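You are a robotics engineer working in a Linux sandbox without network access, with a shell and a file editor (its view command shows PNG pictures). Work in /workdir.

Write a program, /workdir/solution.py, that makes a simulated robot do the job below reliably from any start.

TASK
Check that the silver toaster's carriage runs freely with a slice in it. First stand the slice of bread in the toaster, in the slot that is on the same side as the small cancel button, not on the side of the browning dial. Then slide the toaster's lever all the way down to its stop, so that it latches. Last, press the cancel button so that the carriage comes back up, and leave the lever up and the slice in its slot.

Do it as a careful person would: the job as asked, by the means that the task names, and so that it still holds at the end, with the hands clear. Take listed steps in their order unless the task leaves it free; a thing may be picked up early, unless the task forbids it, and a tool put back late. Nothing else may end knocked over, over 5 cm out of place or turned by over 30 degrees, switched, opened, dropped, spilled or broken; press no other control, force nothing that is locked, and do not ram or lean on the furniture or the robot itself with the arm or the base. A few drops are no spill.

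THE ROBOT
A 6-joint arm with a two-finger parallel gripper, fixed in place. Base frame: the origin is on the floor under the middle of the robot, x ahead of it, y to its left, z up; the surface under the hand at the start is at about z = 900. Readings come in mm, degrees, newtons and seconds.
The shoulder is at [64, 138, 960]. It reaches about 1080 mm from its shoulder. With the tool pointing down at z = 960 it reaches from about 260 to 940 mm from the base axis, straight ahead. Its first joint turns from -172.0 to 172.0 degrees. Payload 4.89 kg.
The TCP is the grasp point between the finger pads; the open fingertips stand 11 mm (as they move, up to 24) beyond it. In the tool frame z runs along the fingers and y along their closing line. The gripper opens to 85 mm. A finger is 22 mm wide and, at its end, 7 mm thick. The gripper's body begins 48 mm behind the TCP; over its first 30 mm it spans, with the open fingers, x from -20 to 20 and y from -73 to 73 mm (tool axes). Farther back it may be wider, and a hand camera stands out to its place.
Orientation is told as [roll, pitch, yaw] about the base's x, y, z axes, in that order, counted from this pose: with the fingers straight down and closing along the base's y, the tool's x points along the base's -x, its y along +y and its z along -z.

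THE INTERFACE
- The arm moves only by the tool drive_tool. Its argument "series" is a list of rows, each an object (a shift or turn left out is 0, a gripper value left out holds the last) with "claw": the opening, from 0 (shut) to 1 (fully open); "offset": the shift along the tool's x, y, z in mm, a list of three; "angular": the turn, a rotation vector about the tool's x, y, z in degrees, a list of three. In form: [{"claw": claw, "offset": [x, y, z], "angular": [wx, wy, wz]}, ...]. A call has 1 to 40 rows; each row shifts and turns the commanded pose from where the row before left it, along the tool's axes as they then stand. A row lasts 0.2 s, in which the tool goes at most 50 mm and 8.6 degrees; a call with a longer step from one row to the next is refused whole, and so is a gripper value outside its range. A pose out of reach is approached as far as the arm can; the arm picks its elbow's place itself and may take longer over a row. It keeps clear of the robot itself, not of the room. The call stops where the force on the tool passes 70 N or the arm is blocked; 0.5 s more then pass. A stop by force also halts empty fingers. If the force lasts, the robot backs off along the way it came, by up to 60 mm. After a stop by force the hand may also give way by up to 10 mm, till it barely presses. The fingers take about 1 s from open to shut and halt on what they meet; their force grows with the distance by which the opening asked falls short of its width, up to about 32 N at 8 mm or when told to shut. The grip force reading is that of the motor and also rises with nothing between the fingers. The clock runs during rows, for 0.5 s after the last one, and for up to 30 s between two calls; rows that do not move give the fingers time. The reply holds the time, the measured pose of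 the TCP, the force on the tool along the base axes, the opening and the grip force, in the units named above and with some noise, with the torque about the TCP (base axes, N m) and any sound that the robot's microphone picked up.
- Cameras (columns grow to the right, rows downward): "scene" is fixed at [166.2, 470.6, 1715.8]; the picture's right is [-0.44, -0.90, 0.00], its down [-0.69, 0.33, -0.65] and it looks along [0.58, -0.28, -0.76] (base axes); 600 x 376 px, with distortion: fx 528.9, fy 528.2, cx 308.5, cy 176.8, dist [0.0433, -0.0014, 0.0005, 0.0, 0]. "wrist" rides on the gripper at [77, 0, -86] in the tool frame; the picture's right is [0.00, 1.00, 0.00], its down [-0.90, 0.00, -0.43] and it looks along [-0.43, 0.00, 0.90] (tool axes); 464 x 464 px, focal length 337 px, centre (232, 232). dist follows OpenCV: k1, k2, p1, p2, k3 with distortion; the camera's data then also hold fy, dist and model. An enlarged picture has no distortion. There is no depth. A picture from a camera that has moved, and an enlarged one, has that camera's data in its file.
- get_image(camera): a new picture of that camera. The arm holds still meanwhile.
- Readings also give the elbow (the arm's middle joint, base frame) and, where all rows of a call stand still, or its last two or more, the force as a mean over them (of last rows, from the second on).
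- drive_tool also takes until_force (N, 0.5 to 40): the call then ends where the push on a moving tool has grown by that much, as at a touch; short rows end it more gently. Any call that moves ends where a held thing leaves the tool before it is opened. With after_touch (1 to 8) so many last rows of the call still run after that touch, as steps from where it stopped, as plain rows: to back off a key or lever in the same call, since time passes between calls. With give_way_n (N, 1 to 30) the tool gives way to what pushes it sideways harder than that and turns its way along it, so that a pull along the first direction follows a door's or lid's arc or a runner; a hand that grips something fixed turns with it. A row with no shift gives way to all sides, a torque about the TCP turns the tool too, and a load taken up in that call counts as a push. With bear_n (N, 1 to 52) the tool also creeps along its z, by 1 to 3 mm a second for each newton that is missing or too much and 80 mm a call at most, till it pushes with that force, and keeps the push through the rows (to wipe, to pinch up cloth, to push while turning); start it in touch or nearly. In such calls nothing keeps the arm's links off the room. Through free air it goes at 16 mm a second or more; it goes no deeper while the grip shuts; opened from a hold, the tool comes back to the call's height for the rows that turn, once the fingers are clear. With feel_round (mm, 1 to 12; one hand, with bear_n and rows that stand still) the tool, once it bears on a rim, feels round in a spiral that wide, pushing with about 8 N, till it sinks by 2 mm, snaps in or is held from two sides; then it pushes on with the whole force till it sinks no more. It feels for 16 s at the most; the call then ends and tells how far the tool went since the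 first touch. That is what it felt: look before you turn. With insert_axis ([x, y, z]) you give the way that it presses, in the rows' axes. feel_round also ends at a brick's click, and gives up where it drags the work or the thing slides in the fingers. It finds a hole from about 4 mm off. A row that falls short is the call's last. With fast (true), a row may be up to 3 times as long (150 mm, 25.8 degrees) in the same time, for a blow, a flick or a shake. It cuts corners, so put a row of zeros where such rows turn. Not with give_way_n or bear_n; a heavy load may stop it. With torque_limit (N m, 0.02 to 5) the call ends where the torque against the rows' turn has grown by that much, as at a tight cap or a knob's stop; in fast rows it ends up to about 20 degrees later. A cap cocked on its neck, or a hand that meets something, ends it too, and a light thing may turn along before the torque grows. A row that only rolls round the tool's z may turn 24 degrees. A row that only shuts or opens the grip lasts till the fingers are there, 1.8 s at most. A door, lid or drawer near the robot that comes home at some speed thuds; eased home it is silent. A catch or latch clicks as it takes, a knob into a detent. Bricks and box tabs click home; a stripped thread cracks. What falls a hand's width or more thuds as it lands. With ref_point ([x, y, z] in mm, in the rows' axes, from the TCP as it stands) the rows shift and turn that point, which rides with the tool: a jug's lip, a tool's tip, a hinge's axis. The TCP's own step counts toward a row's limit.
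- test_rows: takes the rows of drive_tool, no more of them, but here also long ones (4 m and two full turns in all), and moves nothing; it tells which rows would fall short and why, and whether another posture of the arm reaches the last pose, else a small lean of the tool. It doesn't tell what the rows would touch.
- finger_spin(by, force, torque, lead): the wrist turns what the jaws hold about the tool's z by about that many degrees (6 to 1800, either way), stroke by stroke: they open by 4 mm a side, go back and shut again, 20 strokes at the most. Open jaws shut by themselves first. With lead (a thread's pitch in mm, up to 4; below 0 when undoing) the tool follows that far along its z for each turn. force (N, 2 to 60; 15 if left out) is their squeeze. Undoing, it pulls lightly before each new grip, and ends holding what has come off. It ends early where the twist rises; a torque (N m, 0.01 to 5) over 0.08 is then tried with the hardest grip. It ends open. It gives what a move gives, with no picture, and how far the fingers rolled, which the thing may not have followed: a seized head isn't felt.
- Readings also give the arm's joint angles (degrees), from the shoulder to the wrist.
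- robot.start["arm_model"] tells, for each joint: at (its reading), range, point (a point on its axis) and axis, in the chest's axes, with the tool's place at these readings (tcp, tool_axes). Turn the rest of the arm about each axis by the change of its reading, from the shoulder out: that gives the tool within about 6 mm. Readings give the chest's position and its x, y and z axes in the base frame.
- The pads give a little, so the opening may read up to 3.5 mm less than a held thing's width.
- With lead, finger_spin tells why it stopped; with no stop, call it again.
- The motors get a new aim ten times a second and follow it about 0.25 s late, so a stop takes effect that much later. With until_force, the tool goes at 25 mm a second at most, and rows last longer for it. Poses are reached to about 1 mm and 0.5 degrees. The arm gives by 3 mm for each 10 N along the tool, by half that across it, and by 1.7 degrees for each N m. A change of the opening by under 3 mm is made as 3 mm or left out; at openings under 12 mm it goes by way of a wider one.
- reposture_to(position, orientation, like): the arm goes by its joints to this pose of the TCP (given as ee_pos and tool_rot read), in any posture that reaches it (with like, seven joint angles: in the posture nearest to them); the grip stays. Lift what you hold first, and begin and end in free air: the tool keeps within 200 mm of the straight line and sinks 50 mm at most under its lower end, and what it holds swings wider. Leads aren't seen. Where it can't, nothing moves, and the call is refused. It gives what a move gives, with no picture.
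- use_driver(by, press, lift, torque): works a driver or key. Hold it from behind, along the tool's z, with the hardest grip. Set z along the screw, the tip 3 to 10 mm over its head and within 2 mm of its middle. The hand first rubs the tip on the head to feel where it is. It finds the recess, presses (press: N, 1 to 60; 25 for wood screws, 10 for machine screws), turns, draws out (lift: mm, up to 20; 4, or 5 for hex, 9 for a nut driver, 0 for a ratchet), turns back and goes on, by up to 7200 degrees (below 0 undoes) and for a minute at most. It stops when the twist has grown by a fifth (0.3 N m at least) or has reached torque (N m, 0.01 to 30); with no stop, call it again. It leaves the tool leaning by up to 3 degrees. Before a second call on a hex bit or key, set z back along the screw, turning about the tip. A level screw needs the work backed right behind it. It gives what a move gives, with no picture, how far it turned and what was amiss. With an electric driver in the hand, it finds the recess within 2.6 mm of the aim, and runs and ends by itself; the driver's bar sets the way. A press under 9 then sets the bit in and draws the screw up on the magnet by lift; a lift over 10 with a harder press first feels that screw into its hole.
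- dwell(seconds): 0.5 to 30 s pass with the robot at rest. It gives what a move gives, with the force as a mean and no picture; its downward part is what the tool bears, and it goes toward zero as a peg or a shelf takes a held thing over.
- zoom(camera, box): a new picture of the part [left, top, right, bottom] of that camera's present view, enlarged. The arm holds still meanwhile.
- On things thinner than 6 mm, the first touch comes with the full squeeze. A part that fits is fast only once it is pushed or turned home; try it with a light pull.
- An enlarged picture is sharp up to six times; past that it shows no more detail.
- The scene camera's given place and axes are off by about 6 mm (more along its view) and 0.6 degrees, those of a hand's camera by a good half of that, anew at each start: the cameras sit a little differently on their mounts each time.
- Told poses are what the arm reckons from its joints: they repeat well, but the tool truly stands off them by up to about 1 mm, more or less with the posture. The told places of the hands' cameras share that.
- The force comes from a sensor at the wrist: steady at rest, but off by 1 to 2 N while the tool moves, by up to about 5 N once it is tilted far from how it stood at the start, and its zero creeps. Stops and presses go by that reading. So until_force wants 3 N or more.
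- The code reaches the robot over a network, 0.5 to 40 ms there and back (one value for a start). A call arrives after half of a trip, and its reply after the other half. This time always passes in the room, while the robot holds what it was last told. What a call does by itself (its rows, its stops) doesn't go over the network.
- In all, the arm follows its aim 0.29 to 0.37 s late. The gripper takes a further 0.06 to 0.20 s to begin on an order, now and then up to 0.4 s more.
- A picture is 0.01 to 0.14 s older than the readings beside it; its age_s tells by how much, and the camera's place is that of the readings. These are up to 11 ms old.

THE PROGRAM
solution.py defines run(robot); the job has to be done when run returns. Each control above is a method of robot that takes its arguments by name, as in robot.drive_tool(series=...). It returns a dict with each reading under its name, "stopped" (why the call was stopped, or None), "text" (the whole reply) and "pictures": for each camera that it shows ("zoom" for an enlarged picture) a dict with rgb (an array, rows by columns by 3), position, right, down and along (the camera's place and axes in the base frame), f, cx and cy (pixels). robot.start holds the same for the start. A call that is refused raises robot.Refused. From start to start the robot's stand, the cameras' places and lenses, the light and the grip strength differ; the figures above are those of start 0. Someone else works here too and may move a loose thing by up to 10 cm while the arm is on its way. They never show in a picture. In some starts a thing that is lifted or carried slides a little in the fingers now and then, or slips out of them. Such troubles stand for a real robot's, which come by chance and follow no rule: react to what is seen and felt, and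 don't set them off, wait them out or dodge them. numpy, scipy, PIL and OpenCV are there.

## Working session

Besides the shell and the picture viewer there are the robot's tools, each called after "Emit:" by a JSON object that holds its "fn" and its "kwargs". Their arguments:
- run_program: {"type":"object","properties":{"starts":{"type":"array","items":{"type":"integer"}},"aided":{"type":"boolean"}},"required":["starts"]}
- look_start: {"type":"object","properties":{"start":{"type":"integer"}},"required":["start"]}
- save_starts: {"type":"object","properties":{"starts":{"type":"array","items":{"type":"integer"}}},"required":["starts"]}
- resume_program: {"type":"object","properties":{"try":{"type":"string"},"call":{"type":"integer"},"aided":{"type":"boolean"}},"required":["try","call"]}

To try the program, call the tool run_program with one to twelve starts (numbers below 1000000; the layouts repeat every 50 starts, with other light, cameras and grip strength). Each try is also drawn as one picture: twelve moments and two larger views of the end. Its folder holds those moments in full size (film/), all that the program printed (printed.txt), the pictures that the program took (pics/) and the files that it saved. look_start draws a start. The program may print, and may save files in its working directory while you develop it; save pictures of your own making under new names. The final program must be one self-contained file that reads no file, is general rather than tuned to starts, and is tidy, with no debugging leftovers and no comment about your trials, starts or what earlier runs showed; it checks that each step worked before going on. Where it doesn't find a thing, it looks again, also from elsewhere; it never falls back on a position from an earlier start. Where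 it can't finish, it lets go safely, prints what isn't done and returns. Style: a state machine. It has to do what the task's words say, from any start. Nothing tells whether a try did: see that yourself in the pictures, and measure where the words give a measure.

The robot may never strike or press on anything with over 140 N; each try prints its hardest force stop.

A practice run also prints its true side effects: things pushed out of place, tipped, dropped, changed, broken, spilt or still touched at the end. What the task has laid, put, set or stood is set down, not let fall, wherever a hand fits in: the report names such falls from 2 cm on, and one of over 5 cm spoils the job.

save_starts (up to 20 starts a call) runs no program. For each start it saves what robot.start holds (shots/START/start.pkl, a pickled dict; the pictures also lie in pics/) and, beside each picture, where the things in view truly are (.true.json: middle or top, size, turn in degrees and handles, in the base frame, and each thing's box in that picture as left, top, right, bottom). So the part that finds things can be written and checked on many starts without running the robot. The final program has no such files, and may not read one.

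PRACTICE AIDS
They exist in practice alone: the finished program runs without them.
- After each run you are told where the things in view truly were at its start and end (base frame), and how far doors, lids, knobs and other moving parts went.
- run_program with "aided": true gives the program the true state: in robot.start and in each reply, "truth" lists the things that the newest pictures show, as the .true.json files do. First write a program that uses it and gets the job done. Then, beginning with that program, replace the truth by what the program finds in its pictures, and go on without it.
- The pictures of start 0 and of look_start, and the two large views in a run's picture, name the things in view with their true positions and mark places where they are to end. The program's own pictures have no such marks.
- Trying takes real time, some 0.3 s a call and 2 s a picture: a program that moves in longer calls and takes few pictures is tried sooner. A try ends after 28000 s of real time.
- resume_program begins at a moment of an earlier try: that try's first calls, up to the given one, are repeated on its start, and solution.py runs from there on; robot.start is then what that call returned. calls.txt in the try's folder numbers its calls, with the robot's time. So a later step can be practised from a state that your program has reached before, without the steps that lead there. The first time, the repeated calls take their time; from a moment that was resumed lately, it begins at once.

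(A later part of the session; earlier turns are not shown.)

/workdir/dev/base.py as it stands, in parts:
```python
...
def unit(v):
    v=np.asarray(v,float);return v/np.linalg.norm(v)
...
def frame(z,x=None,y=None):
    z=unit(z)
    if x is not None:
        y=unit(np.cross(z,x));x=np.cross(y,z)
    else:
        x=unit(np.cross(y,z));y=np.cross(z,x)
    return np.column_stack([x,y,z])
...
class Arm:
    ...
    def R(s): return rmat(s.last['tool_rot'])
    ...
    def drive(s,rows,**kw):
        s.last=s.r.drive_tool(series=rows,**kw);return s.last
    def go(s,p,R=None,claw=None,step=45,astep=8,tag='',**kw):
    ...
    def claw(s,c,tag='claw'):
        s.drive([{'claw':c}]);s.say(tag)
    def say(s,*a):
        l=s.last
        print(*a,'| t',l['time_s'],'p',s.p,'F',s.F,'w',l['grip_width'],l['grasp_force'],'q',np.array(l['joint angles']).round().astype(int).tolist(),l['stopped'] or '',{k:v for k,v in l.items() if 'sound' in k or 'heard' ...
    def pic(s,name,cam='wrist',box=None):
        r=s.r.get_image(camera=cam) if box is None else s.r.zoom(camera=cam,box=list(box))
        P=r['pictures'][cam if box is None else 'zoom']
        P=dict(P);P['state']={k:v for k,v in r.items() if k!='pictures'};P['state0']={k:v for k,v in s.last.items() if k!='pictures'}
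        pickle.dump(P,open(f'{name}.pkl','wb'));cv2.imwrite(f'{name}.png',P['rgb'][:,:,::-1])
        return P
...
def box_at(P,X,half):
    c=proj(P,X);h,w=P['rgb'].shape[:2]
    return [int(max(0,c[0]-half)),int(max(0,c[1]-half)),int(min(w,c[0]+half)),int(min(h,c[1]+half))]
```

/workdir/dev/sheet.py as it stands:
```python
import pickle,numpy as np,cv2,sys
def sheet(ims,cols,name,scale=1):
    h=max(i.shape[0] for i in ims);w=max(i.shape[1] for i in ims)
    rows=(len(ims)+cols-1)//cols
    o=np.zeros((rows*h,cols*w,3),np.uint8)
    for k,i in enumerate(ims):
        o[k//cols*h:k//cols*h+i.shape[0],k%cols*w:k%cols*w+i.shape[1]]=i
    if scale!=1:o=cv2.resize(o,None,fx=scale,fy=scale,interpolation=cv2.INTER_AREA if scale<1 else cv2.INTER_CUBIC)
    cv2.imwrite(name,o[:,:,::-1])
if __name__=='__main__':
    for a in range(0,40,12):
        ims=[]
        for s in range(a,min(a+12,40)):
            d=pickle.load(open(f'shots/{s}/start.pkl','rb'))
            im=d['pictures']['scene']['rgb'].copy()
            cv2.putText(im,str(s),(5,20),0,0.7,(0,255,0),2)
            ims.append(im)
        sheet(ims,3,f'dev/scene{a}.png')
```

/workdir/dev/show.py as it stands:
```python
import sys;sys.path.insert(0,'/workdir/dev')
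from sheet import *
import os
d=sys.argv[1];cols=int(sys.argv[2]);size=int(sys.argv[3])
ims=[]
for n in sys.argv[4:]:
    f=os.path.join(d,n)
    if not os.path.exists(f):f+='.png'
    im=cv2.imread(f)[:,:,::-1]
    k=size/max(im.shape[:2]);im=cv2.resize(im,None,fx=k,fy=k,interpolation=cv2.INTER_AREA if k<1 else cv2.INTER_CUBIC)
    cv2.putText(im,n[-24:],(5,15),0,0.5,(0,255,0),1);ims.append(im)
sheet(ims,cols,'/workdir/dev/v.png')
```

View /workdir/dev/v.png

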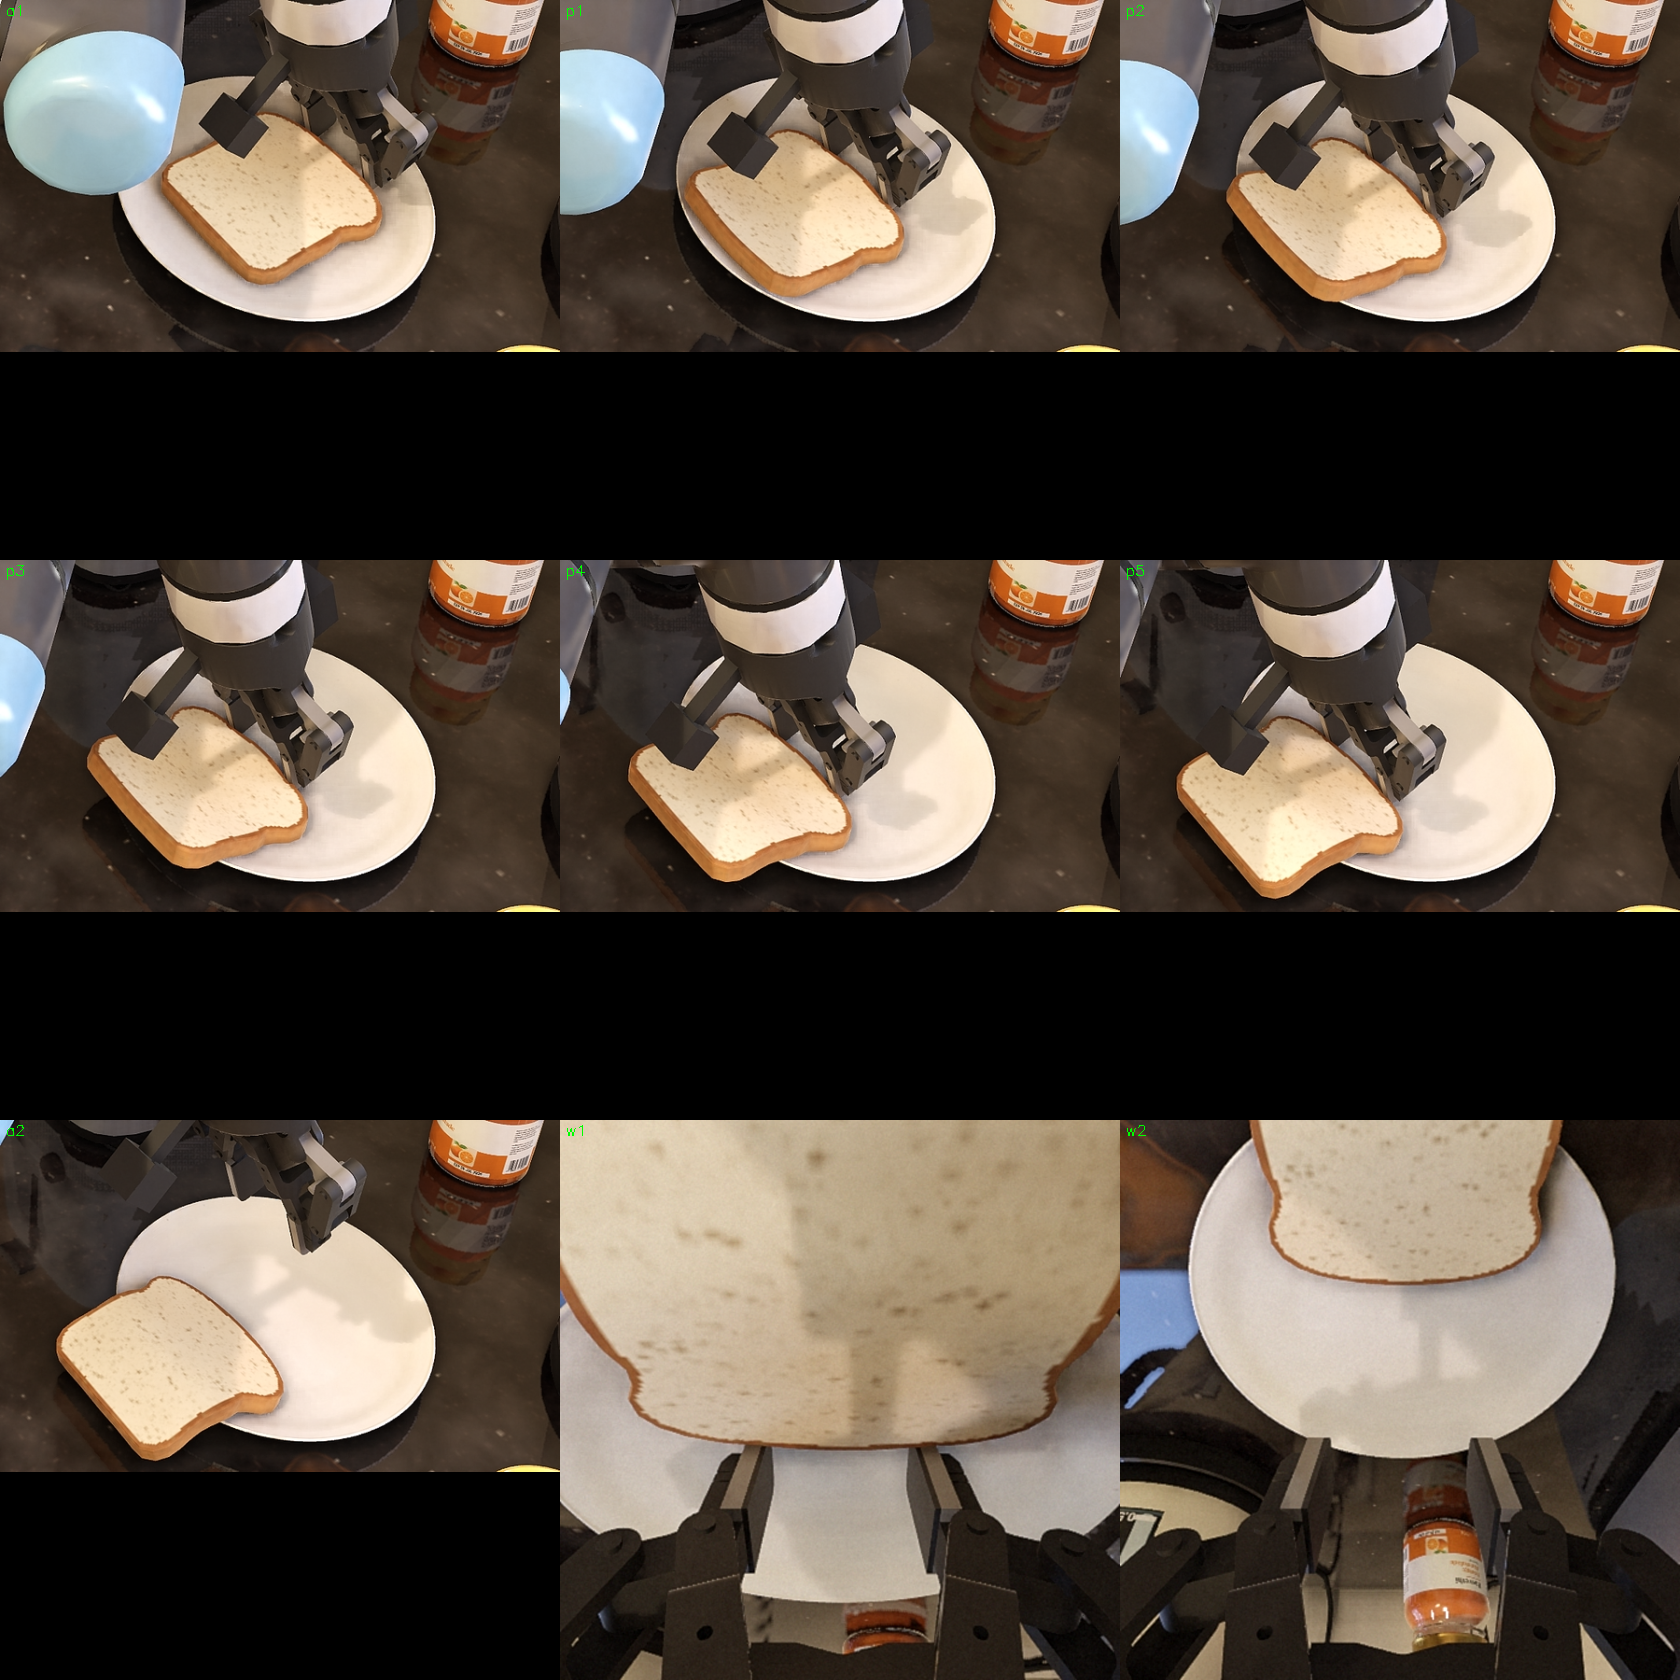

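```bash
cd /workdir; cat >> dev/base.py <<'E'
def tiplen(w):
    y=w/2-4.9;return 11+0.94*(np.sqrt(57.15**2-y*y)-43)
def T(A,name,l=None):
    for t in (l or A.last)['truth']:
        if t['name']==name:return t
def rot(ax,deg): return Rot.from_rotvec(unit(ax)*np.radians(deg)).as_matrix()
cosd=lambda a:np.cos(np.radians(a));sind=lambda a:np.sin(np.radians(a))
E
cat > dev/e3.py <<'E'
def run(robot):
    A=Arm(robot);u=unit([-1,-1,0]);v=unit([1,-1,0])
    S=robot.start['pictures']['scene']
    B=np.array(T(A,'slice of bread')['centre']);B0=B*[1,1,0]
    L=np.array(T(A,'toaster lever')['handles'][0])*[1,1,0]
    W=lambda a,b,c:B0+a*u+b*v+c*Z
    def snap(n,X=None,h=60):
        P=A.pic(n,'scene',box_at(S,A.p if X is None else X,h));b=T(A,'slice of bread',P['state']);pl=T(A,'side plate',P['state'])
        f=lambda c:np.array([(c-B0)@u,(c-B0)@v,c[2]]).round()
        if b:print('  ',n,'bread',f(b['centre']),b['top_z'],*[f(c) for c in b['corners']],pl and (pl['centre'],pl['tilt']))
    Rp=frame(-Z*cosd(20)-u*sind(20),x=u);w=45
    tcp=lambda E:E-Rp@[11,0,tiplen(w)]
    A.go(tcp(W(-62,0,1050)),Rp,claw=w/85,tag='above')
    A.go(tcp(W(-62,0,911.5)),Rp,step=25,tag='low')
    A.go(tcp(W(14,0,911.5)),Rp,step=6,tag='push');snap('p',B)
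    A.go(tcp(W(8,0,913)),Rp);A.go(tcp(W(8,0,1000)),Rp)
    al,th,w=25,30,38
    d=cosd(al)*u-sind(al)*v;Rg=frame(-d*cosd(th)-Z*sind(th),x=-np.cross(Z,d));up=Rg[:,1]*np.sign(Rg[2,1])
    low=lambda E,w:E+up*w/2-Rg[:,2]*tiplen(w)
    E=W(104,-18,913)
    A.go(low(E+45*d+90*Z,w),Rg,claw=w/85,tag='pre');snap('g0',B)
    A.go(low(E+45*d,w),Rg,step=20,tag='pre');snap('g1');A.pic('w1')
    A.go(low(E,w),Rg,step=6,tag='in');snap('g2');A.pic('w2')
    E=E+12*Z
    A.go(low(E,w),Rg,step=4,tag='scoop');snap('g3');A.pic('w3')
    A.go(low(E,20),Rg,claw=20/85,tag='close');A.drive([{}]*3);A.say()
    A.go(low(E,14),Rg,claw=14/85,tag='close');A.drive([{}]*3);A.say();snap('g4')
    for w in(10,7):
        A.claw(w/85);A.drive([{}]*3);A.say();A.pic(f'w4_{w}')
    snap('g5')
    piv=W(20,0,910);p0=A.p
    for i,a in enumerate((15,30,45)):
        Q=rot(v,-a);A.go(piv+Q@(p0-piv)+a*.3*Z,Q@Rg,step=10,astep=4,tag='piv');snap(f'l{i}')
    Rv=frame(-(cosd(al)*Z-sind(al)*v),y=-u*np.sign(Rg[2,1]))
    A.go(W(20,-25,1060),Rv,step=10,astep=4,tag='vert');snap('l3');A.pic('w5')
    Rs=rot(Z,90)@Rv
    A.go(W(40,-25,1215),Rs,step=20,astep=6,tag='turn');snap('l4',A.p-40*Z);A.pic('w6')
    W2=lambda a,b,c:L+a*u+b*v+c*Z
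    A.go(W2(-115,-28,1215),Rs,step=20,tag='over');snap('l5',A.p-40*Z);A.pic('w7')
    A.go(W2(-115,-28,1150),Rs,step=10,tag='down');snap('l6',A.p-40*Z);A.pic('w8')
    A.go(W2(-115,-28,1122),Rs,step=3,until_force=3,tag='down');snap('l7',A.p-40*Z);A.pic('w9')
    A.claw(.4);snap('l8',A.p-40*Z);A.go(A.p+80*Z+30*u);snap('l9',A.p-120*Z);A.pic('w10')
E
cat dev/base.py dev/e3.py > solution.py
```

```text
(no output)
```

Emit:
{"fn": "run_program", "kwargs": {"starts": [41], "aided": true}}

```text
start 41: the program ran to its end; ended at 52 s after 55 calls; force stops 0; side effects: toaster lever was not taken as far as it goes; picture: runs/006_start41/film.png
truly, at the start (base frame, mm): slice of bread middle [890.0, 183.0, 913.0]; toaster lever middle [778.0, 439.0, 1026.0], slid to -0.0 (shut 0.0, open 76.0); toaster cancel button middle [682.0, 386.0, 938.0], slid to -0.0 (shut 0.0, open 2.0)
truly, at the end (base frame, mm): slice of bread middle [769.0, 471.0, 1075.0]; toaster lever middle [778.0, 439.0, 1026.0], slid to -0.0 (shut 0.0, open 76.0); toaster middle [800.0, 461.0, 995.0], turned -45.0 degrees; toaster browning dial middle [722.0, 341.0, 938.0], turned to 100.0 degrees (shut 0.0, open 250.0); milk jug middle [735.0, 651.0, 950.0], turned -135.0 degrees; kitchen scale tare button middle [505.0, 455.0, 919.0], slid to -0.0 (shut 0.0, open 2.0); lid middle [1039.0, 389.0, 999.0], turned -45.0 degrees; kitchen scale middle [527.0, 555.0, 909.0], turned -45.0 degrees; toaster plug middle [1087.0, 521.0, 1070.0], turned -45.0 degrees; orange marmalade jar middle [1039.0, 389.0, 951.0], turned -45.0 degrees; toaster cord middle [1022.0, 528.0, 934.0]; side plate middle [891.0, 184.0, 910.0], turned -45.0 degrees; rice jar middle [686.0, 771.0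, 960.0], turned -135.0 degrees
truly, parts that move: toaster lever slides from 0 (shut) to 76 (open) mm: -0 at the start, -0 to 4.8 on the way, -0 at the end; toaster cancel button slides from 0 (shut) to 2 (open) mm: -0 at the start, -0 to -0 on the way, -0 at the end; kettle lid turns from 0 (shut) to 82 (open) degrees: -0 at the start, -0 to -0 on the way, -0 at the end; kettle switch turns from 0 (shut) to 14 (open) degrees: 0 at the start, 0 to 0 on the way, 0 at the end; toaster browning dial turns from 0 (shut) to 250 (open) degrees: 100 at the start, 100 to 100 on the way, 100 at the end; top wide drawer slides from 0 (shut) to 360 (open) mm: 0 at the start, 0 to 0 on the way, 0 at the end; kitchen scale tare button slides from 0 (shut) to 2 (open) mm: -0 at the start, -0 to -0 on the way, -0 at the end
   l0 bread [ 67.  -1. 932.] 975.0 [ 28.  50. 916.] [ 20. -47. 919.] [106. -44. 970.] [119.  42. 945.] ([891.0, 184.0, 910.0], 0)
piv err [0.4 0.4 0.4] 0.2 | t 33.4 p [808.1 137.8 998.3] F [-0.4  1.3  0.3] w 7.2 1.8 q [-1, 26, 0, 94, 154, 87, 64]  
   l1 bread [ 62.  -2. 947.] 1000.0 [ 31.  48. 916.] [ 20. -48. 920.] [ 86. -47. 989.] [107.  41. 973.] ([891.0, 184.0, 910.0], 0)
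piv err [ 0.5  0.1 -0.5] 0.1 | t 34.8 p [ 824.3  153.6 1017.4] F [-1.1  1.1 -0.7] w 7.2 2.2 q [4, 31, 0, 78, 132, 98, 63]  
   l2 bread [ 52.  -3. 959.] 1018.0 [ 37.  50. 923.] [ 23. -50. 922.] [  66.  -47. 1007.] [ 88.  41. 992.] ([891.0, 184.0, 910.0], 0)
vert err [-0.4 -0.   0.6] 0.3 | t 36.9 p [ 857.8  186.5 1060.6] F [-1.4  1.1 -0.5] w 7.2 1.5 q [10, 40, 0, 55, 110, 110, 52]  
   l3 bread [  22.   -1. 1000.] 1060.0 [ 27.  51. 965.] [ 16.  51. 965.] [ 19. -57. 965.] [ 30. -57. 965.] ([891.0, 184.0, 910.0], 0)
turn err [-0.  -0.3 -0.4] 0.2 | t 40.6 p [ 844.   172.1 1214.6] F [ 0.4  0.9 -0.4] w 7.2 2.3 q [-3, 32, 0, 45, 95, 72, -45]  
   l4 bread [  16.  -26. 1154.] 1214.0 [  73.  -15. 1120.] [ -36.  -26. 1118.] [ -35.  -37. 1118.] [  74.  -25. 1120.] ([891.0, 184.0, 910.0], 0)
over err [-0.8  0.8  0.2] 0.4 | t 44.3 p [ 754.7  456.9 1215.2] F [ 0.3  1.  -0.5] w 7.2 2.3 q [21, 35, 0, 42, 100, 80, -22]  
   l5 bread [-122. -289. 1154.] 1215.0 [ -66. -278. 1120.] [-174. -286. 1119.] [-170. -301. 1197.] [ -65. -288. 1120.] ([891.0, 184.0, 910.0], 0)
down err [-0.2  0.4  0.8] 0.5 | t 46.3 p [ 755.3  456.5 1150.8] F [0.3 1.4 0.2] w 7.2 1.9 q [21, 34, 0, 53, 110, 80, -22]  
   l6 bread [-122. -290. 1090.] 1151.0 [ -65. -279. 1056.] [-173. -291. 1054.] [-173. -301. 1054.] [ -64. -289. 1056.] ([891.0, 184.0, 910.0], 0)
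down err [-0.  -0.  -0.2] 0.3 | t 49.0 p [ 755.5  456.1 1121.8] F [0.2 1.3 0.8] w 7.2 1.5 q [21, 34, 0, 58, 115, 80, -22]  
   l7 bread [-123. -286. 1067.] 1121.0 [ -66. -273. 1040.] [-174. -284. 1069.] [-173. -298. 1028.] [ -64. -284. 1033.] ([891.0, 184.0, 910.0], 0)
claw | t 50.5 p [ 755.6  456.1 1121.8] F [0.4 1.1 0.4] w 34.4 0.1 q [21, 34, 0, 58, 115, 80, -22]  
   l8 bread [-119. -288. 1075.] 1131.0 [ -64. -276. 1045.] [-173. -287. 1043.] [-173. -298. 1044.] [ -63. -288. 1038.] ([891.0, 184.0, 910.0], 0)
 err [ 0.7 -0.4  0.2] 0.0 | t 51.5 p [ 735.1  434.5 1202. ] F [-0.9  1.3  0.3] w 34.4 0.0 q [20, 30, 0, 53, 106, 80, -23]  
   l9 bread [-118. -289. 1075.] 1131.0 [ -64. -277. 1037.] [-173. -288. 1044.] [-172. -299. 1044.] [ -63. -288. 1045.] ([891.0, 184.0, 910.0], 0)
```

```bash
cd /workdir; head -30 runs/006_start41/printed.txt | cut -c1-170; python3 dev/show.py runs/006_start41 4 440 g1 g2 g3 g5 w1 w2 w3 w4_7 l0 l2 l3 l4 l5 l7 l8 l9 w5 w7 w9 w10
```

```text
above err [ 0.8 -0.7  0.9] 0.2 | t 3.7 p [ 936.7  228.2 1075. ] F [0.6 0.8 0.1] w 45.1 0.0 q [3, 53, 0, 27, 96, 77, -41]  
low err [-0.3  1.1  0.2] 0.4 | t 6.5 p [935.6 230.  935.8] F [0.3 1.3 0.2] w 45.1 0.1 q [2, 54, 0, 47, 116, 76, -41]  
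push err [ 0.   0.  -0.4] 0.1 | t 9.7 p [882.2 175.2 935.2] F [0.  1.4 0.1] w 45.1 0.1 q [-1, 44, 0, 66, 123, 76, -44]  
   p bread [ 70.   1. 921.] 939.0 [120.  46. 930.] [ 25.  52. 916.] [ 25. -51. 916.] [120. -44. 929.] ([891.0, 184.0, 910.0], 0)
 err [-0.1  0.1 -0.2] 0.2 | t 10.5 p [886.3 179.5 936.9] F [ 0.1  0.9 -0.1] w 45.1 0.0 q [-1, 44, 0, 64, 122, 76, -44]  
 err [0.3 0.3 0.3] 0.2 | t 11.6 p [ 886.7  179.7 1024.4] F [-0.1  2.  -0.5] w 45.1 0.1 q [-1, 41, 0, 56, 112, 76, -44]  
pre err [-0.4 -0.6 -0.9] 0.4 | t 15.2 p [ 751.5  102.7 1029.9] F [0.1 2.8 0.4] w 38.4 0.2 q [-12, 21, 0, 116, 193, 62, 73]  
   g0 bread [ 69.   1. 921.] 938.0 [120.  46. 928.] [ 25.  52. 916.] [ 25. -51. 916.] [120. -44. 927.] ([891.0, 184.0, 910.0], 0)
pre err [-0.  -0.3  0. ] 0.4 | t 16.9 p [751.9 103.  940.8] F [-0.2  2.5  0.8] w 38.4 0.1 q [-12, 32, 0, 118, 206, 63, 72]  
   g1 bread [ 69.   1. 921.] 938.0 [120.  46. 928.] [ 25.  52. 916.] [ 25. -51. 916.] [120. -44. 927.] ([891.0, 184.0, 910.0], 0)
in err [ 0.3 -0.3  0.1] 0.5 | t 19.1 p [794.5 118.4 940.9] F [-1.1  2.7  1.2] w 38.4 0.0 q [-10, 36, 0, 110, 202, 65, 74]  
   g2 bread [ 69.   1. 921.] 939.0 [120.  46. 929.] [ 25.  52. 916.] [ 25. -51. 916.] [120. -44. 929.] ([891.0, 184.0, 910.0], 0)
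scoop err [-0.   0.5 -0.6] 0.4 | t 20.4 p [794.2 119.2 952.2] F [-0.3  2.1  0.5] w 38.4 0.0 q [-9, 35, 0, 110, 202, 66, 74]  
   g3 bread [ 69.   1. 921.] 949.0 [ 25.  52. 916.] [ 21. -46. 913.] [117. -44. 940.] [122.  42. 929.] ([891.0, 184.0, 910.0], 0)
close err [ 0.7 -0.3  0.3] 0.3 | t 21.9 p [789.5 116.5 946. ] F [-0.8  3.2  0.2] w 20.4 0.0 q [-10, 35, 0, 111, 202, 64, 74]  
| t 23.2 p [789.5 116.5 946.1] F [-0.7  3.2  0.3] w 20.4 0.0 q [-10, 35, 0, 111, 202, 64, 74]  
close err [ 0.  -0.1 -0.4] 0.3 | t 24.6 p [787.3 116.1 942.8] F [-0.5  2.4  0.4] w 14.4 0.1 q [-10, 35, 0, 112, 203, 64, 74]  
| t 25.9 p [787.3 116.1 942.8] F [-0.3  2.6  0.6] w 14.4 0.0 q [-10, 35, 0, 112, 203, 64, 74]  
   g4 bread [ 69.   1. 921.] 949.0 [ 25.  52. 916.] [ 21. -46. 913.] [118. -43. 940.] [122.  44. 929.] ([891.0, 184.0, 910.0], 0)
claw | t 27.1 p [786.5 116.1 943.1] F [-0.8  2.1 -0.1] w 7.6 3.0 q [-10, 35, 0, 112, 203, 65, 74]  
| t 28.3 p [786.5 116.2 943.2] F [-0.7  2.  -0.3] w 7.6 2.6 q [-10, 35, 0, 112, 203, 65, 74]  
claw | t 29.2 p [786.6 116.2 943.1] F [-0.6  2.  -0.3] w 7.2 2.6 q [-10, 35, 0, 112, 203, 65, 74]  
| t 30.4 p [786.5 116.2 943.1] F [-0.7  2.1 -0.4] w 7.2 2.3 q [-10, 35, 0, 112, 203, 65, 74]  
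   g5 bread [ 69.   1. 921.] 948.0 [119.  47. 931.] [ 24.  52. 916.] [ 25. -50. 916.] [117. -44. 941.] ([891.0, 184.0, 910.0], 0)
piv err [ 0.  -0.7 -0.7] 0.4 | t 31.9 p [795.  124.  971.8] F [-0.8  2.7  0. ] w 7.2 2.5 q [-6, 28, 0, 105, 178, 75, 67]  
   l0 bread [ 67.  -1. 932.] 975.0 [ 28.  50. 916.] [ 20. -47. 919.] [106. -44. 970.] [119.  42. 945.] ([891.0, 184.0, 910.0], 0)
piv err [0.4 0.4 0.4] 0.2 | t 33.4 p [808.1 137.8 998.3] F [-0.4  1.3  0.3] w 7.2 1.8 q [-1, 26, 0, 94, 154, 87, 64]  
   l1 bread [ 62.  -2. 947.] 1000.0 [ 31.  48. 916.] [ 20. -48. 920.] [ 86. -47. 989.] [107.  41. 973.] ([891.0, 184.0, 910.0], 0)
piv err [ 0.5  0.1 -0.5] 0.1 | t 34.8 p [ 824.3  153.6 1017.4] F [-1.1  1.1 -0.7] w 7.2 2.2 q [4, 31, 0, 78, 132, 98, 63]  
   l2 bread [ 52.  -3. 959.] 1018.0 [ 37.  50. 923.] [ 23. -50. 922.] [  66.  -47. 1007.] [ 88.  41. 992.] ([891.0, 184.0, 910.0], 0)
```

View /workdir/dev/v.png

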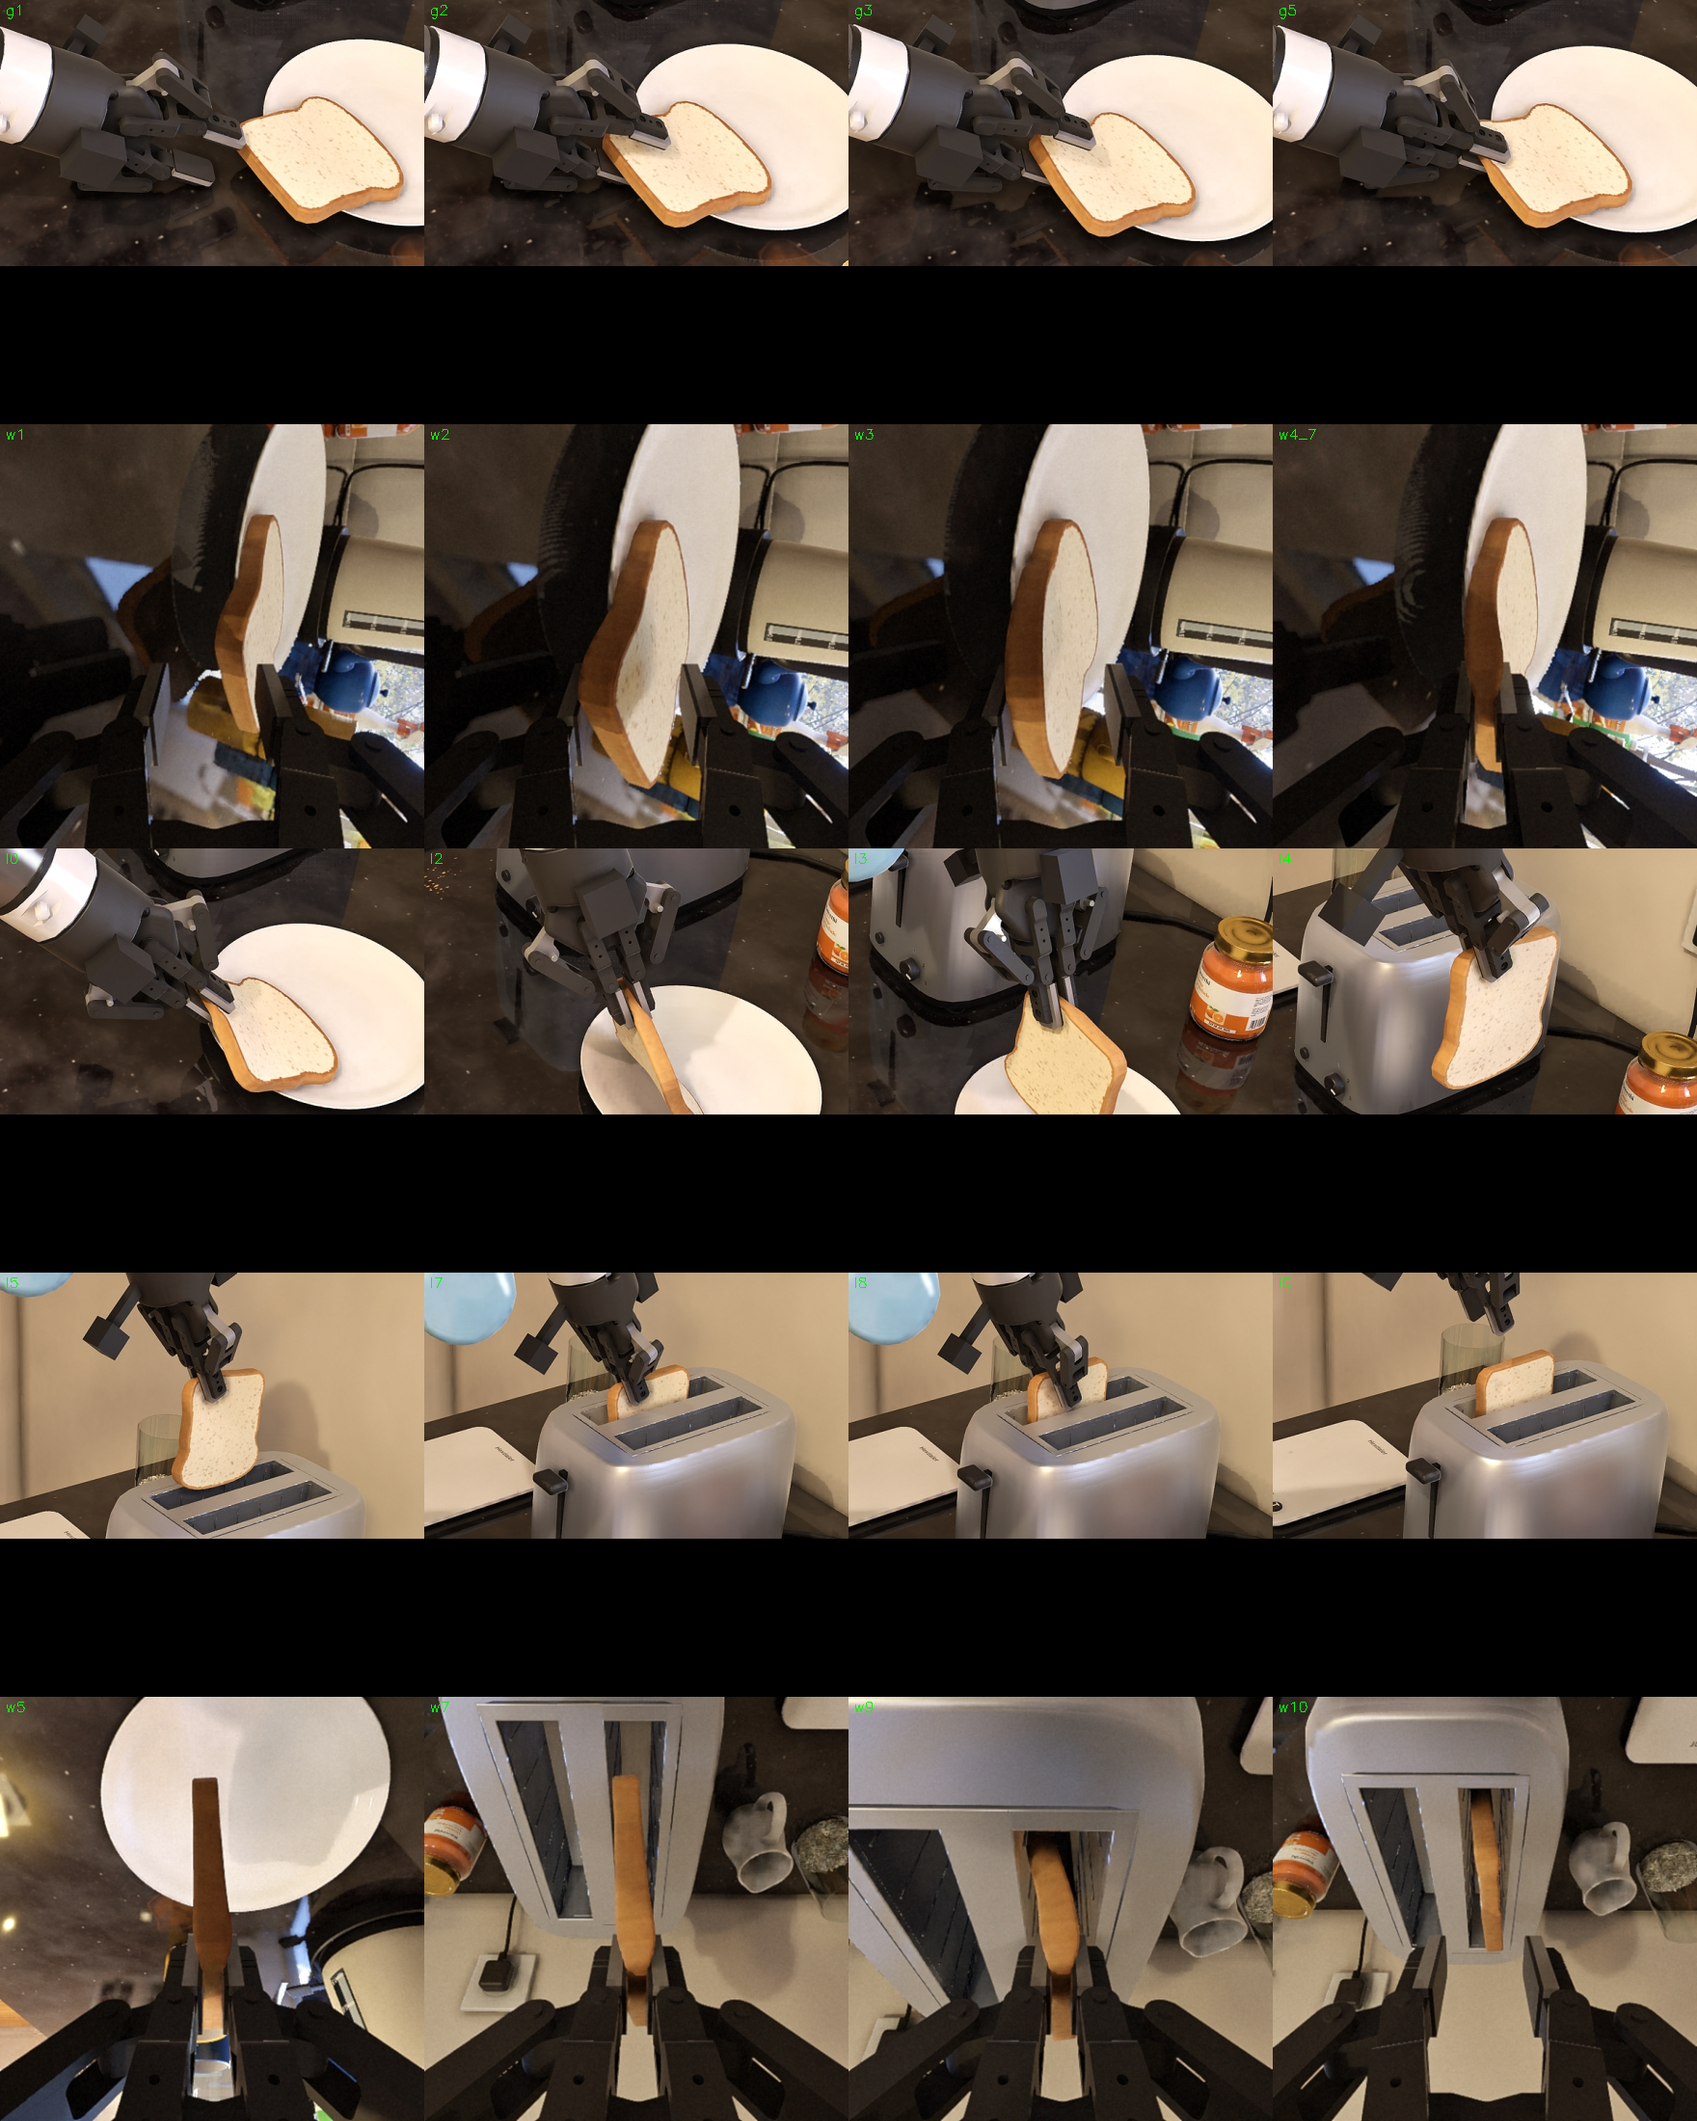

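```bash
cd /workdir; cat > dev/e4.py <<'E'
def run(robot):
    A=Arm(robot);u=unit([-1,-1,0]);v=unit([1,-1,0])
    S=robot.get_image(camera='scene')['pictures']['scene']
    L=np.array([694.4,354.9,0])
    W=lambda a,b,c:L+a*u+b*v+c*Z
    def snap(n,X=None,h=60):
        P=A.pic(n,'scene',box_at(S,A.p if X is None else X,h));b=T(A,'slice of bread',P['state']);l=T(A,'toaster lever',P['state']);k=T(A,'toaster cancel button',P['state']);t=T(A,'toaster',P['state'])
        print('  ',n,b and (b['centre'],b['top_z']),l and (l['now'],l['handles']),k and k['now'],t and t['centre'])
    Rl=frame(-Z*cosd(18)-u*sind(18),x=u)
    tcp=lambda E,R:E-R@[0,0,24]
    A.go(tcp(W(5,0,1150),Rl),Rl,claw=0,tag='above');A.pic('w0')
    A.go(tcp(W(5,0,1085),Rl),Rl,tag='above');A.pic('w1');snap('s0')
    A.go(tcp(W(5,0,1060),Rl),Rl,step=2,until_force=3,tag='touch');snap('s1');A.pic('w2')
    for z in (1050,1030,1010,1002,998,995,992,989,986):
        A.go(tcp(W(5,0,z),Rl),Rl,step=5,until_force=20,tag=f'z{z}');snap(f's{z}')
        if 'click' in A.last['text']:print(A.last['text'])
    A.pic('w3')
    A.go(tcp(W(8,0,1030),Rl),Rl,step=10,tag='up');snap('s2');A.pic('w4')
    Rb=frame(-Z*sind(38)-u*cosd(38),x=u)
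    A.go(tcp(W(90,-10,1060),Rl),Rl,tag='back');A.pic('w5')
    tb=lambda E:E-Rb@[-11,0,24]
    A.go(tb(W(60,-30,960)),Rb,tag='pre');A.pic('w6');snap('s3')
    A.go(tb(W(5,-30,938)),Rb,tag='pre',step=15);A.pic('w7');snap('s4')
    for x in(-8,-11,-13,-15,-17):
        A.go(tb(W(x,-30,938)),Rb,tag=f'b{x}',step=2,until_force=8);snap(f'b{x}')
        if 'click' in A.last['text'] or 'thud' in A.last['text']:print(A.last['text'])
    A.pic('w8')
    A.go(tb(W(60,-30,960)),Rb,tag='out');snap('s5');A.pic('w9')
    A.go(W(100,0,1200),Rl,tag='out');snap('s6',W(-100,0,1050));A.pic('w10')
E
cat dev/base.py dev/e4.py > solution.py
```

```text
(no output)
```

Emit:
{"fn": "resume_program", "kwargs": {"try": "runs/006_start41", "call": 53, "aided": true}}

```text
start 41: the program ran to its end; ended at 82 s after 56 calls; force stops 0; side effects: none; picture: runs/007_start41/film.png
truly, at the start (base frame, mm): slice of bread middle [890.0, 183.0, 913.0]; toaster lever middle [778.0, 439.0, 1026.0], slid to -0.0 (shut 0.0, open 76.0); toaster cancel button middle [682.0, 386.0, 938.0], slid to -0.0 (shut 0.0, open 2.0)
truly, at the end (base frame, mm): slice of bread middle [764.0, 474.0, 1074.0]; toaster lever middle [778.0, 439.0, 1026.0], slid to -0.0 (shut 0.0, open 76.0); toaster cancel button middle [682.0, 386.0, 938.0], slid to -0.0 (shut 0.0, open 2.0); toaster browning dial middle [722.0, 341.0, 938.0], turned to 100.0 degrees (shut 0.0, open 250.0); toaster middle [800.0, 461.0, 995.0], turned -45.0 degrees; kitchen scale tare button middle [505.0, 455.0, 919.0], slid to -0.0 (shut 0.0, open 2.0); kitchen scale middle [527.0, 555.0, 909.0], turned -45.0 degrees; side plate middle [891.0, 184.0, 910.0], turned -45.0 degrees; top wide drawer middle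 [618.0, 236.0, 759.0], slid to 0.0 (shut 0.0, open 360.0)
truly, parts that move: toaster lever slides from 0 (shut) to 76 (open) mm: -0 at the start, -0 to 76 on the way, -0 at the end; toaster cancel button slides from 0 (shut) to 2 (open) mm: -0 at the start, -0 to 2 on the way, -0 at the end; kettle lid turns from 0 (shut) to 82 (open) degrees: -0 at the start, -0 to -0 on the way, -0 at the end; kettle switch turns from 0 (shut) to 14 (open) degrees: 0 at the start, 0 to 0 on the way, 0 at the end; toaster browning dial turns from 0 (shut) to 250 (open) degrees: 100 at the start, 100 to 100 on the way, 100 at the end; top wide drawer slides from 0 (shut) to 360 (open) mm: 0 at the start, 0 to 0 on the way, 0 at the end; kitchen scale tare button slides from 0 (shut) to 2 (open) mm: -0 at the start, -0 to -0 on the way, -0 at the end
[766.0, 473.0, 1000.0], 1055.0) (75.4, [[694.0, 355.0, 988.0]]) -0.0 [800.0, 461.0, 995.0]
pre err [ 0.2  0.1 -0.7] 0.2 | t 72.6 p [651.7 354.5 943.4] F [-0.7  1.1 -0.5] w 0.0 16.7 q [10, 27, 0, 118, 191, 63, -23]  
   s4 ([766.0, 473.0, 1000.0], 1055.0) (75.4, [[694.0, 355.0, 988.0]]) -0.0 [800.0, 461.0, 995.0]
b-8 err [ 0.4 -0.3 -0.3] 0.4 | t 74.7 p [661.1 363.3 943.8] F [-0.3  1.8  0.1] w 0.0 16.2 q [11, 28, 0, 116, 190, 64, -22]  
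   b-8 ([766.0, 473.0, 1000.0], 1055.0) (75.4, [[694.0, 355.0, 988.0]]) -0.0 [800.0, 461.0, 995.0]
b-11 err [-0.  -0.1 -0.1] 0.3 | t 75.7 p [662.8 365.6 944. ] F [-0.3  2.2 -0.1] w 0.0 16.8 q [11, 28, 0, 115, 190, 64, -22]  
   b-11 ([766.0, 473.0, 1000.0], 1055.0) (75.4, [[694.0, 355.0, 988.0]]) -0.0 [800.0, 461.0, 995.0]
b-13 err [-0.9 -0.4  0.7] 0.1 | t 76.8 p [663.3 366.7 944.8] F [-0.5  1.1  0.7] w 0.0 12.0 q [11, 28, 0, 115, 190, 64, -22]  
   b-13 ([766.0, 473.0, 999.0], 1055.0) (75.5, [[694.0, 355.0, 988.0]]) 0.3 [800.0, 461.0, 995.0]
b-15 err [-0.8 -0.6  0.5] 0.2 | t 77.8 p [664.8 368.  944.6] F [-4.7 -1.6  2.2] w 0.0 11.9 q [12, 29, 0, 114, 190, 64, -22]  {'heard': 'pop, click'}
   b-15 ([765.0, 474.0, 1074.0], 1130.0) (-0.0, [[694.0, 355.0, 1063.0]]) 2.0 [800.0, 461.0, 995.0]
time_s: 77.8
ee_pos: [664.8, 368.0, 944.6]
tool_rot: [0.1, -52.2, 45.0]
contact_force: [-4.7, -1.6, 2.2]
moment: [-0.28, -0.01, -0.15]
grip_width: 0.0
grasp_force: 11.9
joint angles: [11.5, 28.6, 0.0, 114.5, 190.1, 64.0, -22.1]
elbow: [258.0, 46.9, 1333.0]
joints allow a turn about the tool's z of: [190.0, -150.0]
chest position: [-0.3, 0.0, 960.1]
chest axes: [[1.0, 0.0, 0.0002], [0.0, 1.0, 0.0001], [-0.0002, -0.0001, 1.0]]
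heard: pop, click
b-17 err [-2.6 -2.1  0.7] 0.6 | t 79.0 p [664.4 367.9 944.8] F [-2.2  0.3  0.4] w 0.0 12.3 q [12, 28, 0, 114, 189, 65, -22] stopped in row 2: the force on the tool changed by as much as was asked; the commanded pose now lies on the row's line, as far along as the tool got 
   b-17 ([765.0, 474.0, 1074.0], 1130.0) (-0.0, [[694.0, 355.0, 1063.0]]) 1.7 [800.0, 461.0, 995.0]
out err [ 0.8  1.1 -1. ] 0.3 | t 80.1 p [613.4 316.6 965.1] F [0.1 2.5 0.3] w 0.0 16.0 q [6, 19, 0, 126, 190, 60, -26]  
   s5 ([764.0, 474.0, 1074.0], 1129.0) (-0.0, [[694.0, 355.0, 1063.0]]) -0.0 [800.0, 461.0, 995.0]
out err [-0.6 -0.7  0.1] 0.4 | t 82.1 p [ 623.1  283.5 1200.1] F [0.3 0.4 0. ] w 0.0 16.3 q [10, 8, 0, 79, 102, 80, -34]  
   s6 ([764.0, 474.0, 1074.0], 1129.0) (-0.0, [[694.0, 355.0, 1063.0]]) -0.0 [800.0, 461.0, 995.0]
```

```bash
cd /workdir; head -52 runs/007_start41/printed.txt | cut -c1-230 | grep -v -E "^(chest|elbow|joint|moment|tool_rot|ee_pos|grip_w|grasp|contact|time)"; python3 dev/show.py runs/007_start41 4 440 w0 w1 w3 w4 w5 w6 w7 w8 w9 w10 s992 b-13
```

```text
above err [-0.7  0.3 -0. ] 0.4 | t 52.8 p [ 684.9  346.4 1172.8] F [0.5 0.7 0.6] w 0.0 16.0 q [15, 19, 0, 69, 104, 81, -29]  
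above err [ 0.5 -0.2 -0.3] 0.4 | t 53.9 p [ 686.1  345.9 1107.5] F [0.3 0.9 0.7] w 0.0 16.0 q [15, 20, 0, 77, 112, 81, -29]  
   s0 ([767.0, 472.0, 1075.0], 1131.0) (-0.0, [[694.0, 355.0, 1063.0]]) -0.0 [800.0, 461.0, 995.0]
touch err [ 0.3 -0.2 -0.1] 0.2 | t 57.1 p [ 685.9  345.9 1082.7] F [-0.3  1.   0.5] w 0.0 12.8 q [15, 20, 0, 80, 116, 81, -29]  
   s1 ([767.0, 472.0, 1071.0], 1126.0) (4.2, [[694.0, 355.0, 1059.0]]) -0.0 [800.0, 461.0, 995.0]
z1050 err [ 0.4 -0.5  1. ] 0.2 | t 58.2 p [ 686.   345.6 1073.8] F [-0.3  0.8  1.2] w 0.0 11.7 q [15, 21, 0, 81, 118, 81, -29]  
   s1050 ([767.0, 472.0, 1062.0], 1118.0) (13.0, [[694.0, 355.0, 1050.0]]) -0.0 [800.0, 461.0, 995.0]
z1030 err [-0.4  0.1 -0.4] 0.2 | t 59.9 p [ 685.2  346.2 1052.4] F [-0.1  0.1  2.9] w 0.0 11.7 q [15, 21, 0, 84, 121, 81, -29]  
   s1030 ([767.0, 472.0, 1041.0], 1096.0) (34.4, [[694.0, 355.0, 1029.0]]) -0.0 [800.0, 461.0, 995.0]
z1010 err [ 0.2 -0.   0.8] 0.3 | t 61.3 p [ 685.8  346.1 1033.6] F [-2.3  0.7  2.4] w 0.0 12.2 q [15, 22, 0, 85, 123, 81, -29]  
   s1010 ([767.0, 472.0, 1022.0], 1077.0) (53.3, [[694.0, 355.0, 1010.0]]) -0.0 [800.0, 461.0, 995.0]
z1002 err [-0.  -0.  -1.4] 0.4 | t 62.4 p [ 685.6  346.1 1023.4] F [ 0.   0.4 -0.3] w 0.0 16.6 q [15, 22, 0, 87, 125, 81, -29]  
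   s1002 ([766.0, 473.0, 1000.0], 1055.0) (75.5, [[694.0, 355.0, 988.0]]) -0.0 [800.0, 461.0, 995.0]
z998 err [ 0.1 -0.   0.1] 0.3 | t 63.3 p [ 685.7  346.1 1020.9] F [ 0.4  0.2 -0.1] w 0.0 16.3 q [15, 22, 0, 87, 125, 81, -29]  
   s998 ([766.0, 473.0, 1000.0], 1055.0) (75.5, [[694.0, 355.0, 988.0]]) -0.0 [800.0, 461.0, 995.0]
z995 err [ 0.2 -0.1  0.2] 0.4 | t 64.1 p [ 685.8  346.  1018. ] F [-0.1  0.4 -0.1] w 0.0 16.6 q [15, 23, 0, 87, 125, 81, -29]  
   s995 ([766.0, 473.0, 1000.0], 1055.0) (75.4, [[694.0, 355.0, 988.0]]) -0.0 [800.0, 461.0, 995.0]
z992 err [-0.2 -0.  -0. ] 0.3 | t 65.0 p [ 685.4  346.1 1014.8] F [-0.5  0.9  0.6] w 0.0 16.3 q [15, 23, 0, 87, 126, 81, -29]  
   s992 ([766.0, 473.0, 1000.0], 1055.0) (75.4, [[694.0, 355.0, 988.0]]) -0.0 [800.0, 461.0, 995.0]
z989 err [-0.3  0.2 -0.1] 0.4 | t 65.8 p [ 685.3  346.3 1011.7] F [0.5 0.6 0.4] w 0.0 16.2 q [15, 23, 0, 88, 126, 81, -29]  
   s989 ([766.0, 473.0, 1000.0], 1055.0) (75.4, [[694.0, 355.0, 988.0]]) -0.0 [800.0, 461.0, 995.0]
z986 err [-0.2  0.2  2.1] 0.5 | t 66.7 p [ 685.4  346.3 1010.9] F [0.  1.4 4.5] w 0.0 12.0 q [15, 23, 0, 87, 126, 81, -28]  
   s986 ([766.0, 473.0, 999.0], 1054.0) (76.0, [[694.0, 355.0, 987.0]]) -0.0 [800.0, 461.0, 995.0]
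up err [ 0.5 -0.1 -1.9] 0.2 | t 68.4 p [ 684.   343.9 1050.9] F [-0.3  0.9 -0.6] w 0.0 16.1 q [15, 21, 0, 84, 121, 81, -29]  
   s2 ([766.0, 473.0, 1000.0], 1055.0) (75.4, [[694.0, 355.0, 988.0]]) -0.0 [800.0, 461.0, 995.0]
back err [-0.1 -0.6 -0.4] 0.2 | t 69.5 p [ 618.3  292.5 1082.4] F [0.3 0.5 0.4] w 0.0 16.3 q [12, 9, 0, 95, 119, 80, -32]  
pre err [-0.2  0.5  1. ] 0.3 | t 71.1 p [612.4 316.  967.1] F [0.7 1.4 0.8] w 0.0 16.5 q [6, 18, 0, 126, 189, 60, -26]  
   s3 ([766.0, 473.0, 1000.0], 1055.0) (75.4, [[694.0, 355.0, 988.0]]) -0.0 [800.0, 461.0, 995.0]
pre err [ 0.2  0.1 -0.7] 0.2 | t 72.6 p [651.7 354.5 943.4] F [-0.7  1.1 -0.5] w 0.0 16.7 q [10, 27, 0, 118, 191, 63, -23]  
   s4 ([766.0, 473.0, 1000.0], 1055.0) (75.4, [[694.0, 355.0, 988.0]]) -0.0 [800.0, 461.0, 995.0]
b-8 err [ 0.4 -0.3 -0.3] 0.4 | t 74.7 p [661.1 363.3 943.8] F [-0.3  1.8  0.1] w 0.0 16.2 q [11, 28, 0, 116, 190, 64, -22]  
   b-8 ([766.0, 473.0, 1000.0], 1055.0) (75.4, [[694.0, 355.0, 988.0]]) -0.0 [800.0, 461.0, 995.0]
b-11 err [-0.  -0.1 -0.1] 0.3 | t 75.7 p [662.8 365.6 944. ] F [-0.3  2.2 -0.1] w 0.0 16.8 q [11, 28, 0, 115, 190, 64, -22]  
   b-11 ([766.0, 473.0, 1000.0], 1055.0) (75.4, [[694.0, 355.0, 988.0]]) -0.0 [800.0, 461.0, 995.0]
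b-13 err [-0.9 -0.4  0.7] 0.1 | t 76.8 p [663.3 366.7 944.8] F [-0.5  1.1  0.7] w 0.0 12.0 q [11, 28, 0, 115, 190, 64, -22]  
   b-13 ([766.0, 473.0, 999.0], 1055.0) (75.5, [[694.0, 355.0, 988.0]]) 0.3 [800.0, 461.0, 995.0]
b-15 err [-0.8 -0.6  0.5] 0.2 | t 77.8 p [664.8 368.  944.6] F [-4.7 -1.6  2.2] w 0.0 11.9 q [12, 29, 0, 114, 190, 64, -22]  {'heard': 'pop, click'}
   b-15 ([765.0, 474.0, 1074.0], 1130.0) (-0.0, [[694.0, 355.0, 1063.0]]) 2.0 [800.0, 461.0, 995.0]
heard: pop, click
b-17 err [-2.6 -2.1  0.7] 0.6 | t 79.0 p [664.4 367.9 944.8] F [-2.2  0.3  0.4] w 0.0 12.3 q [12, 28, 0, 114, 189, 65, -22] stopped in row 2: the force on the tool changed by as much as was asked; the commanded pose now lies on th
```

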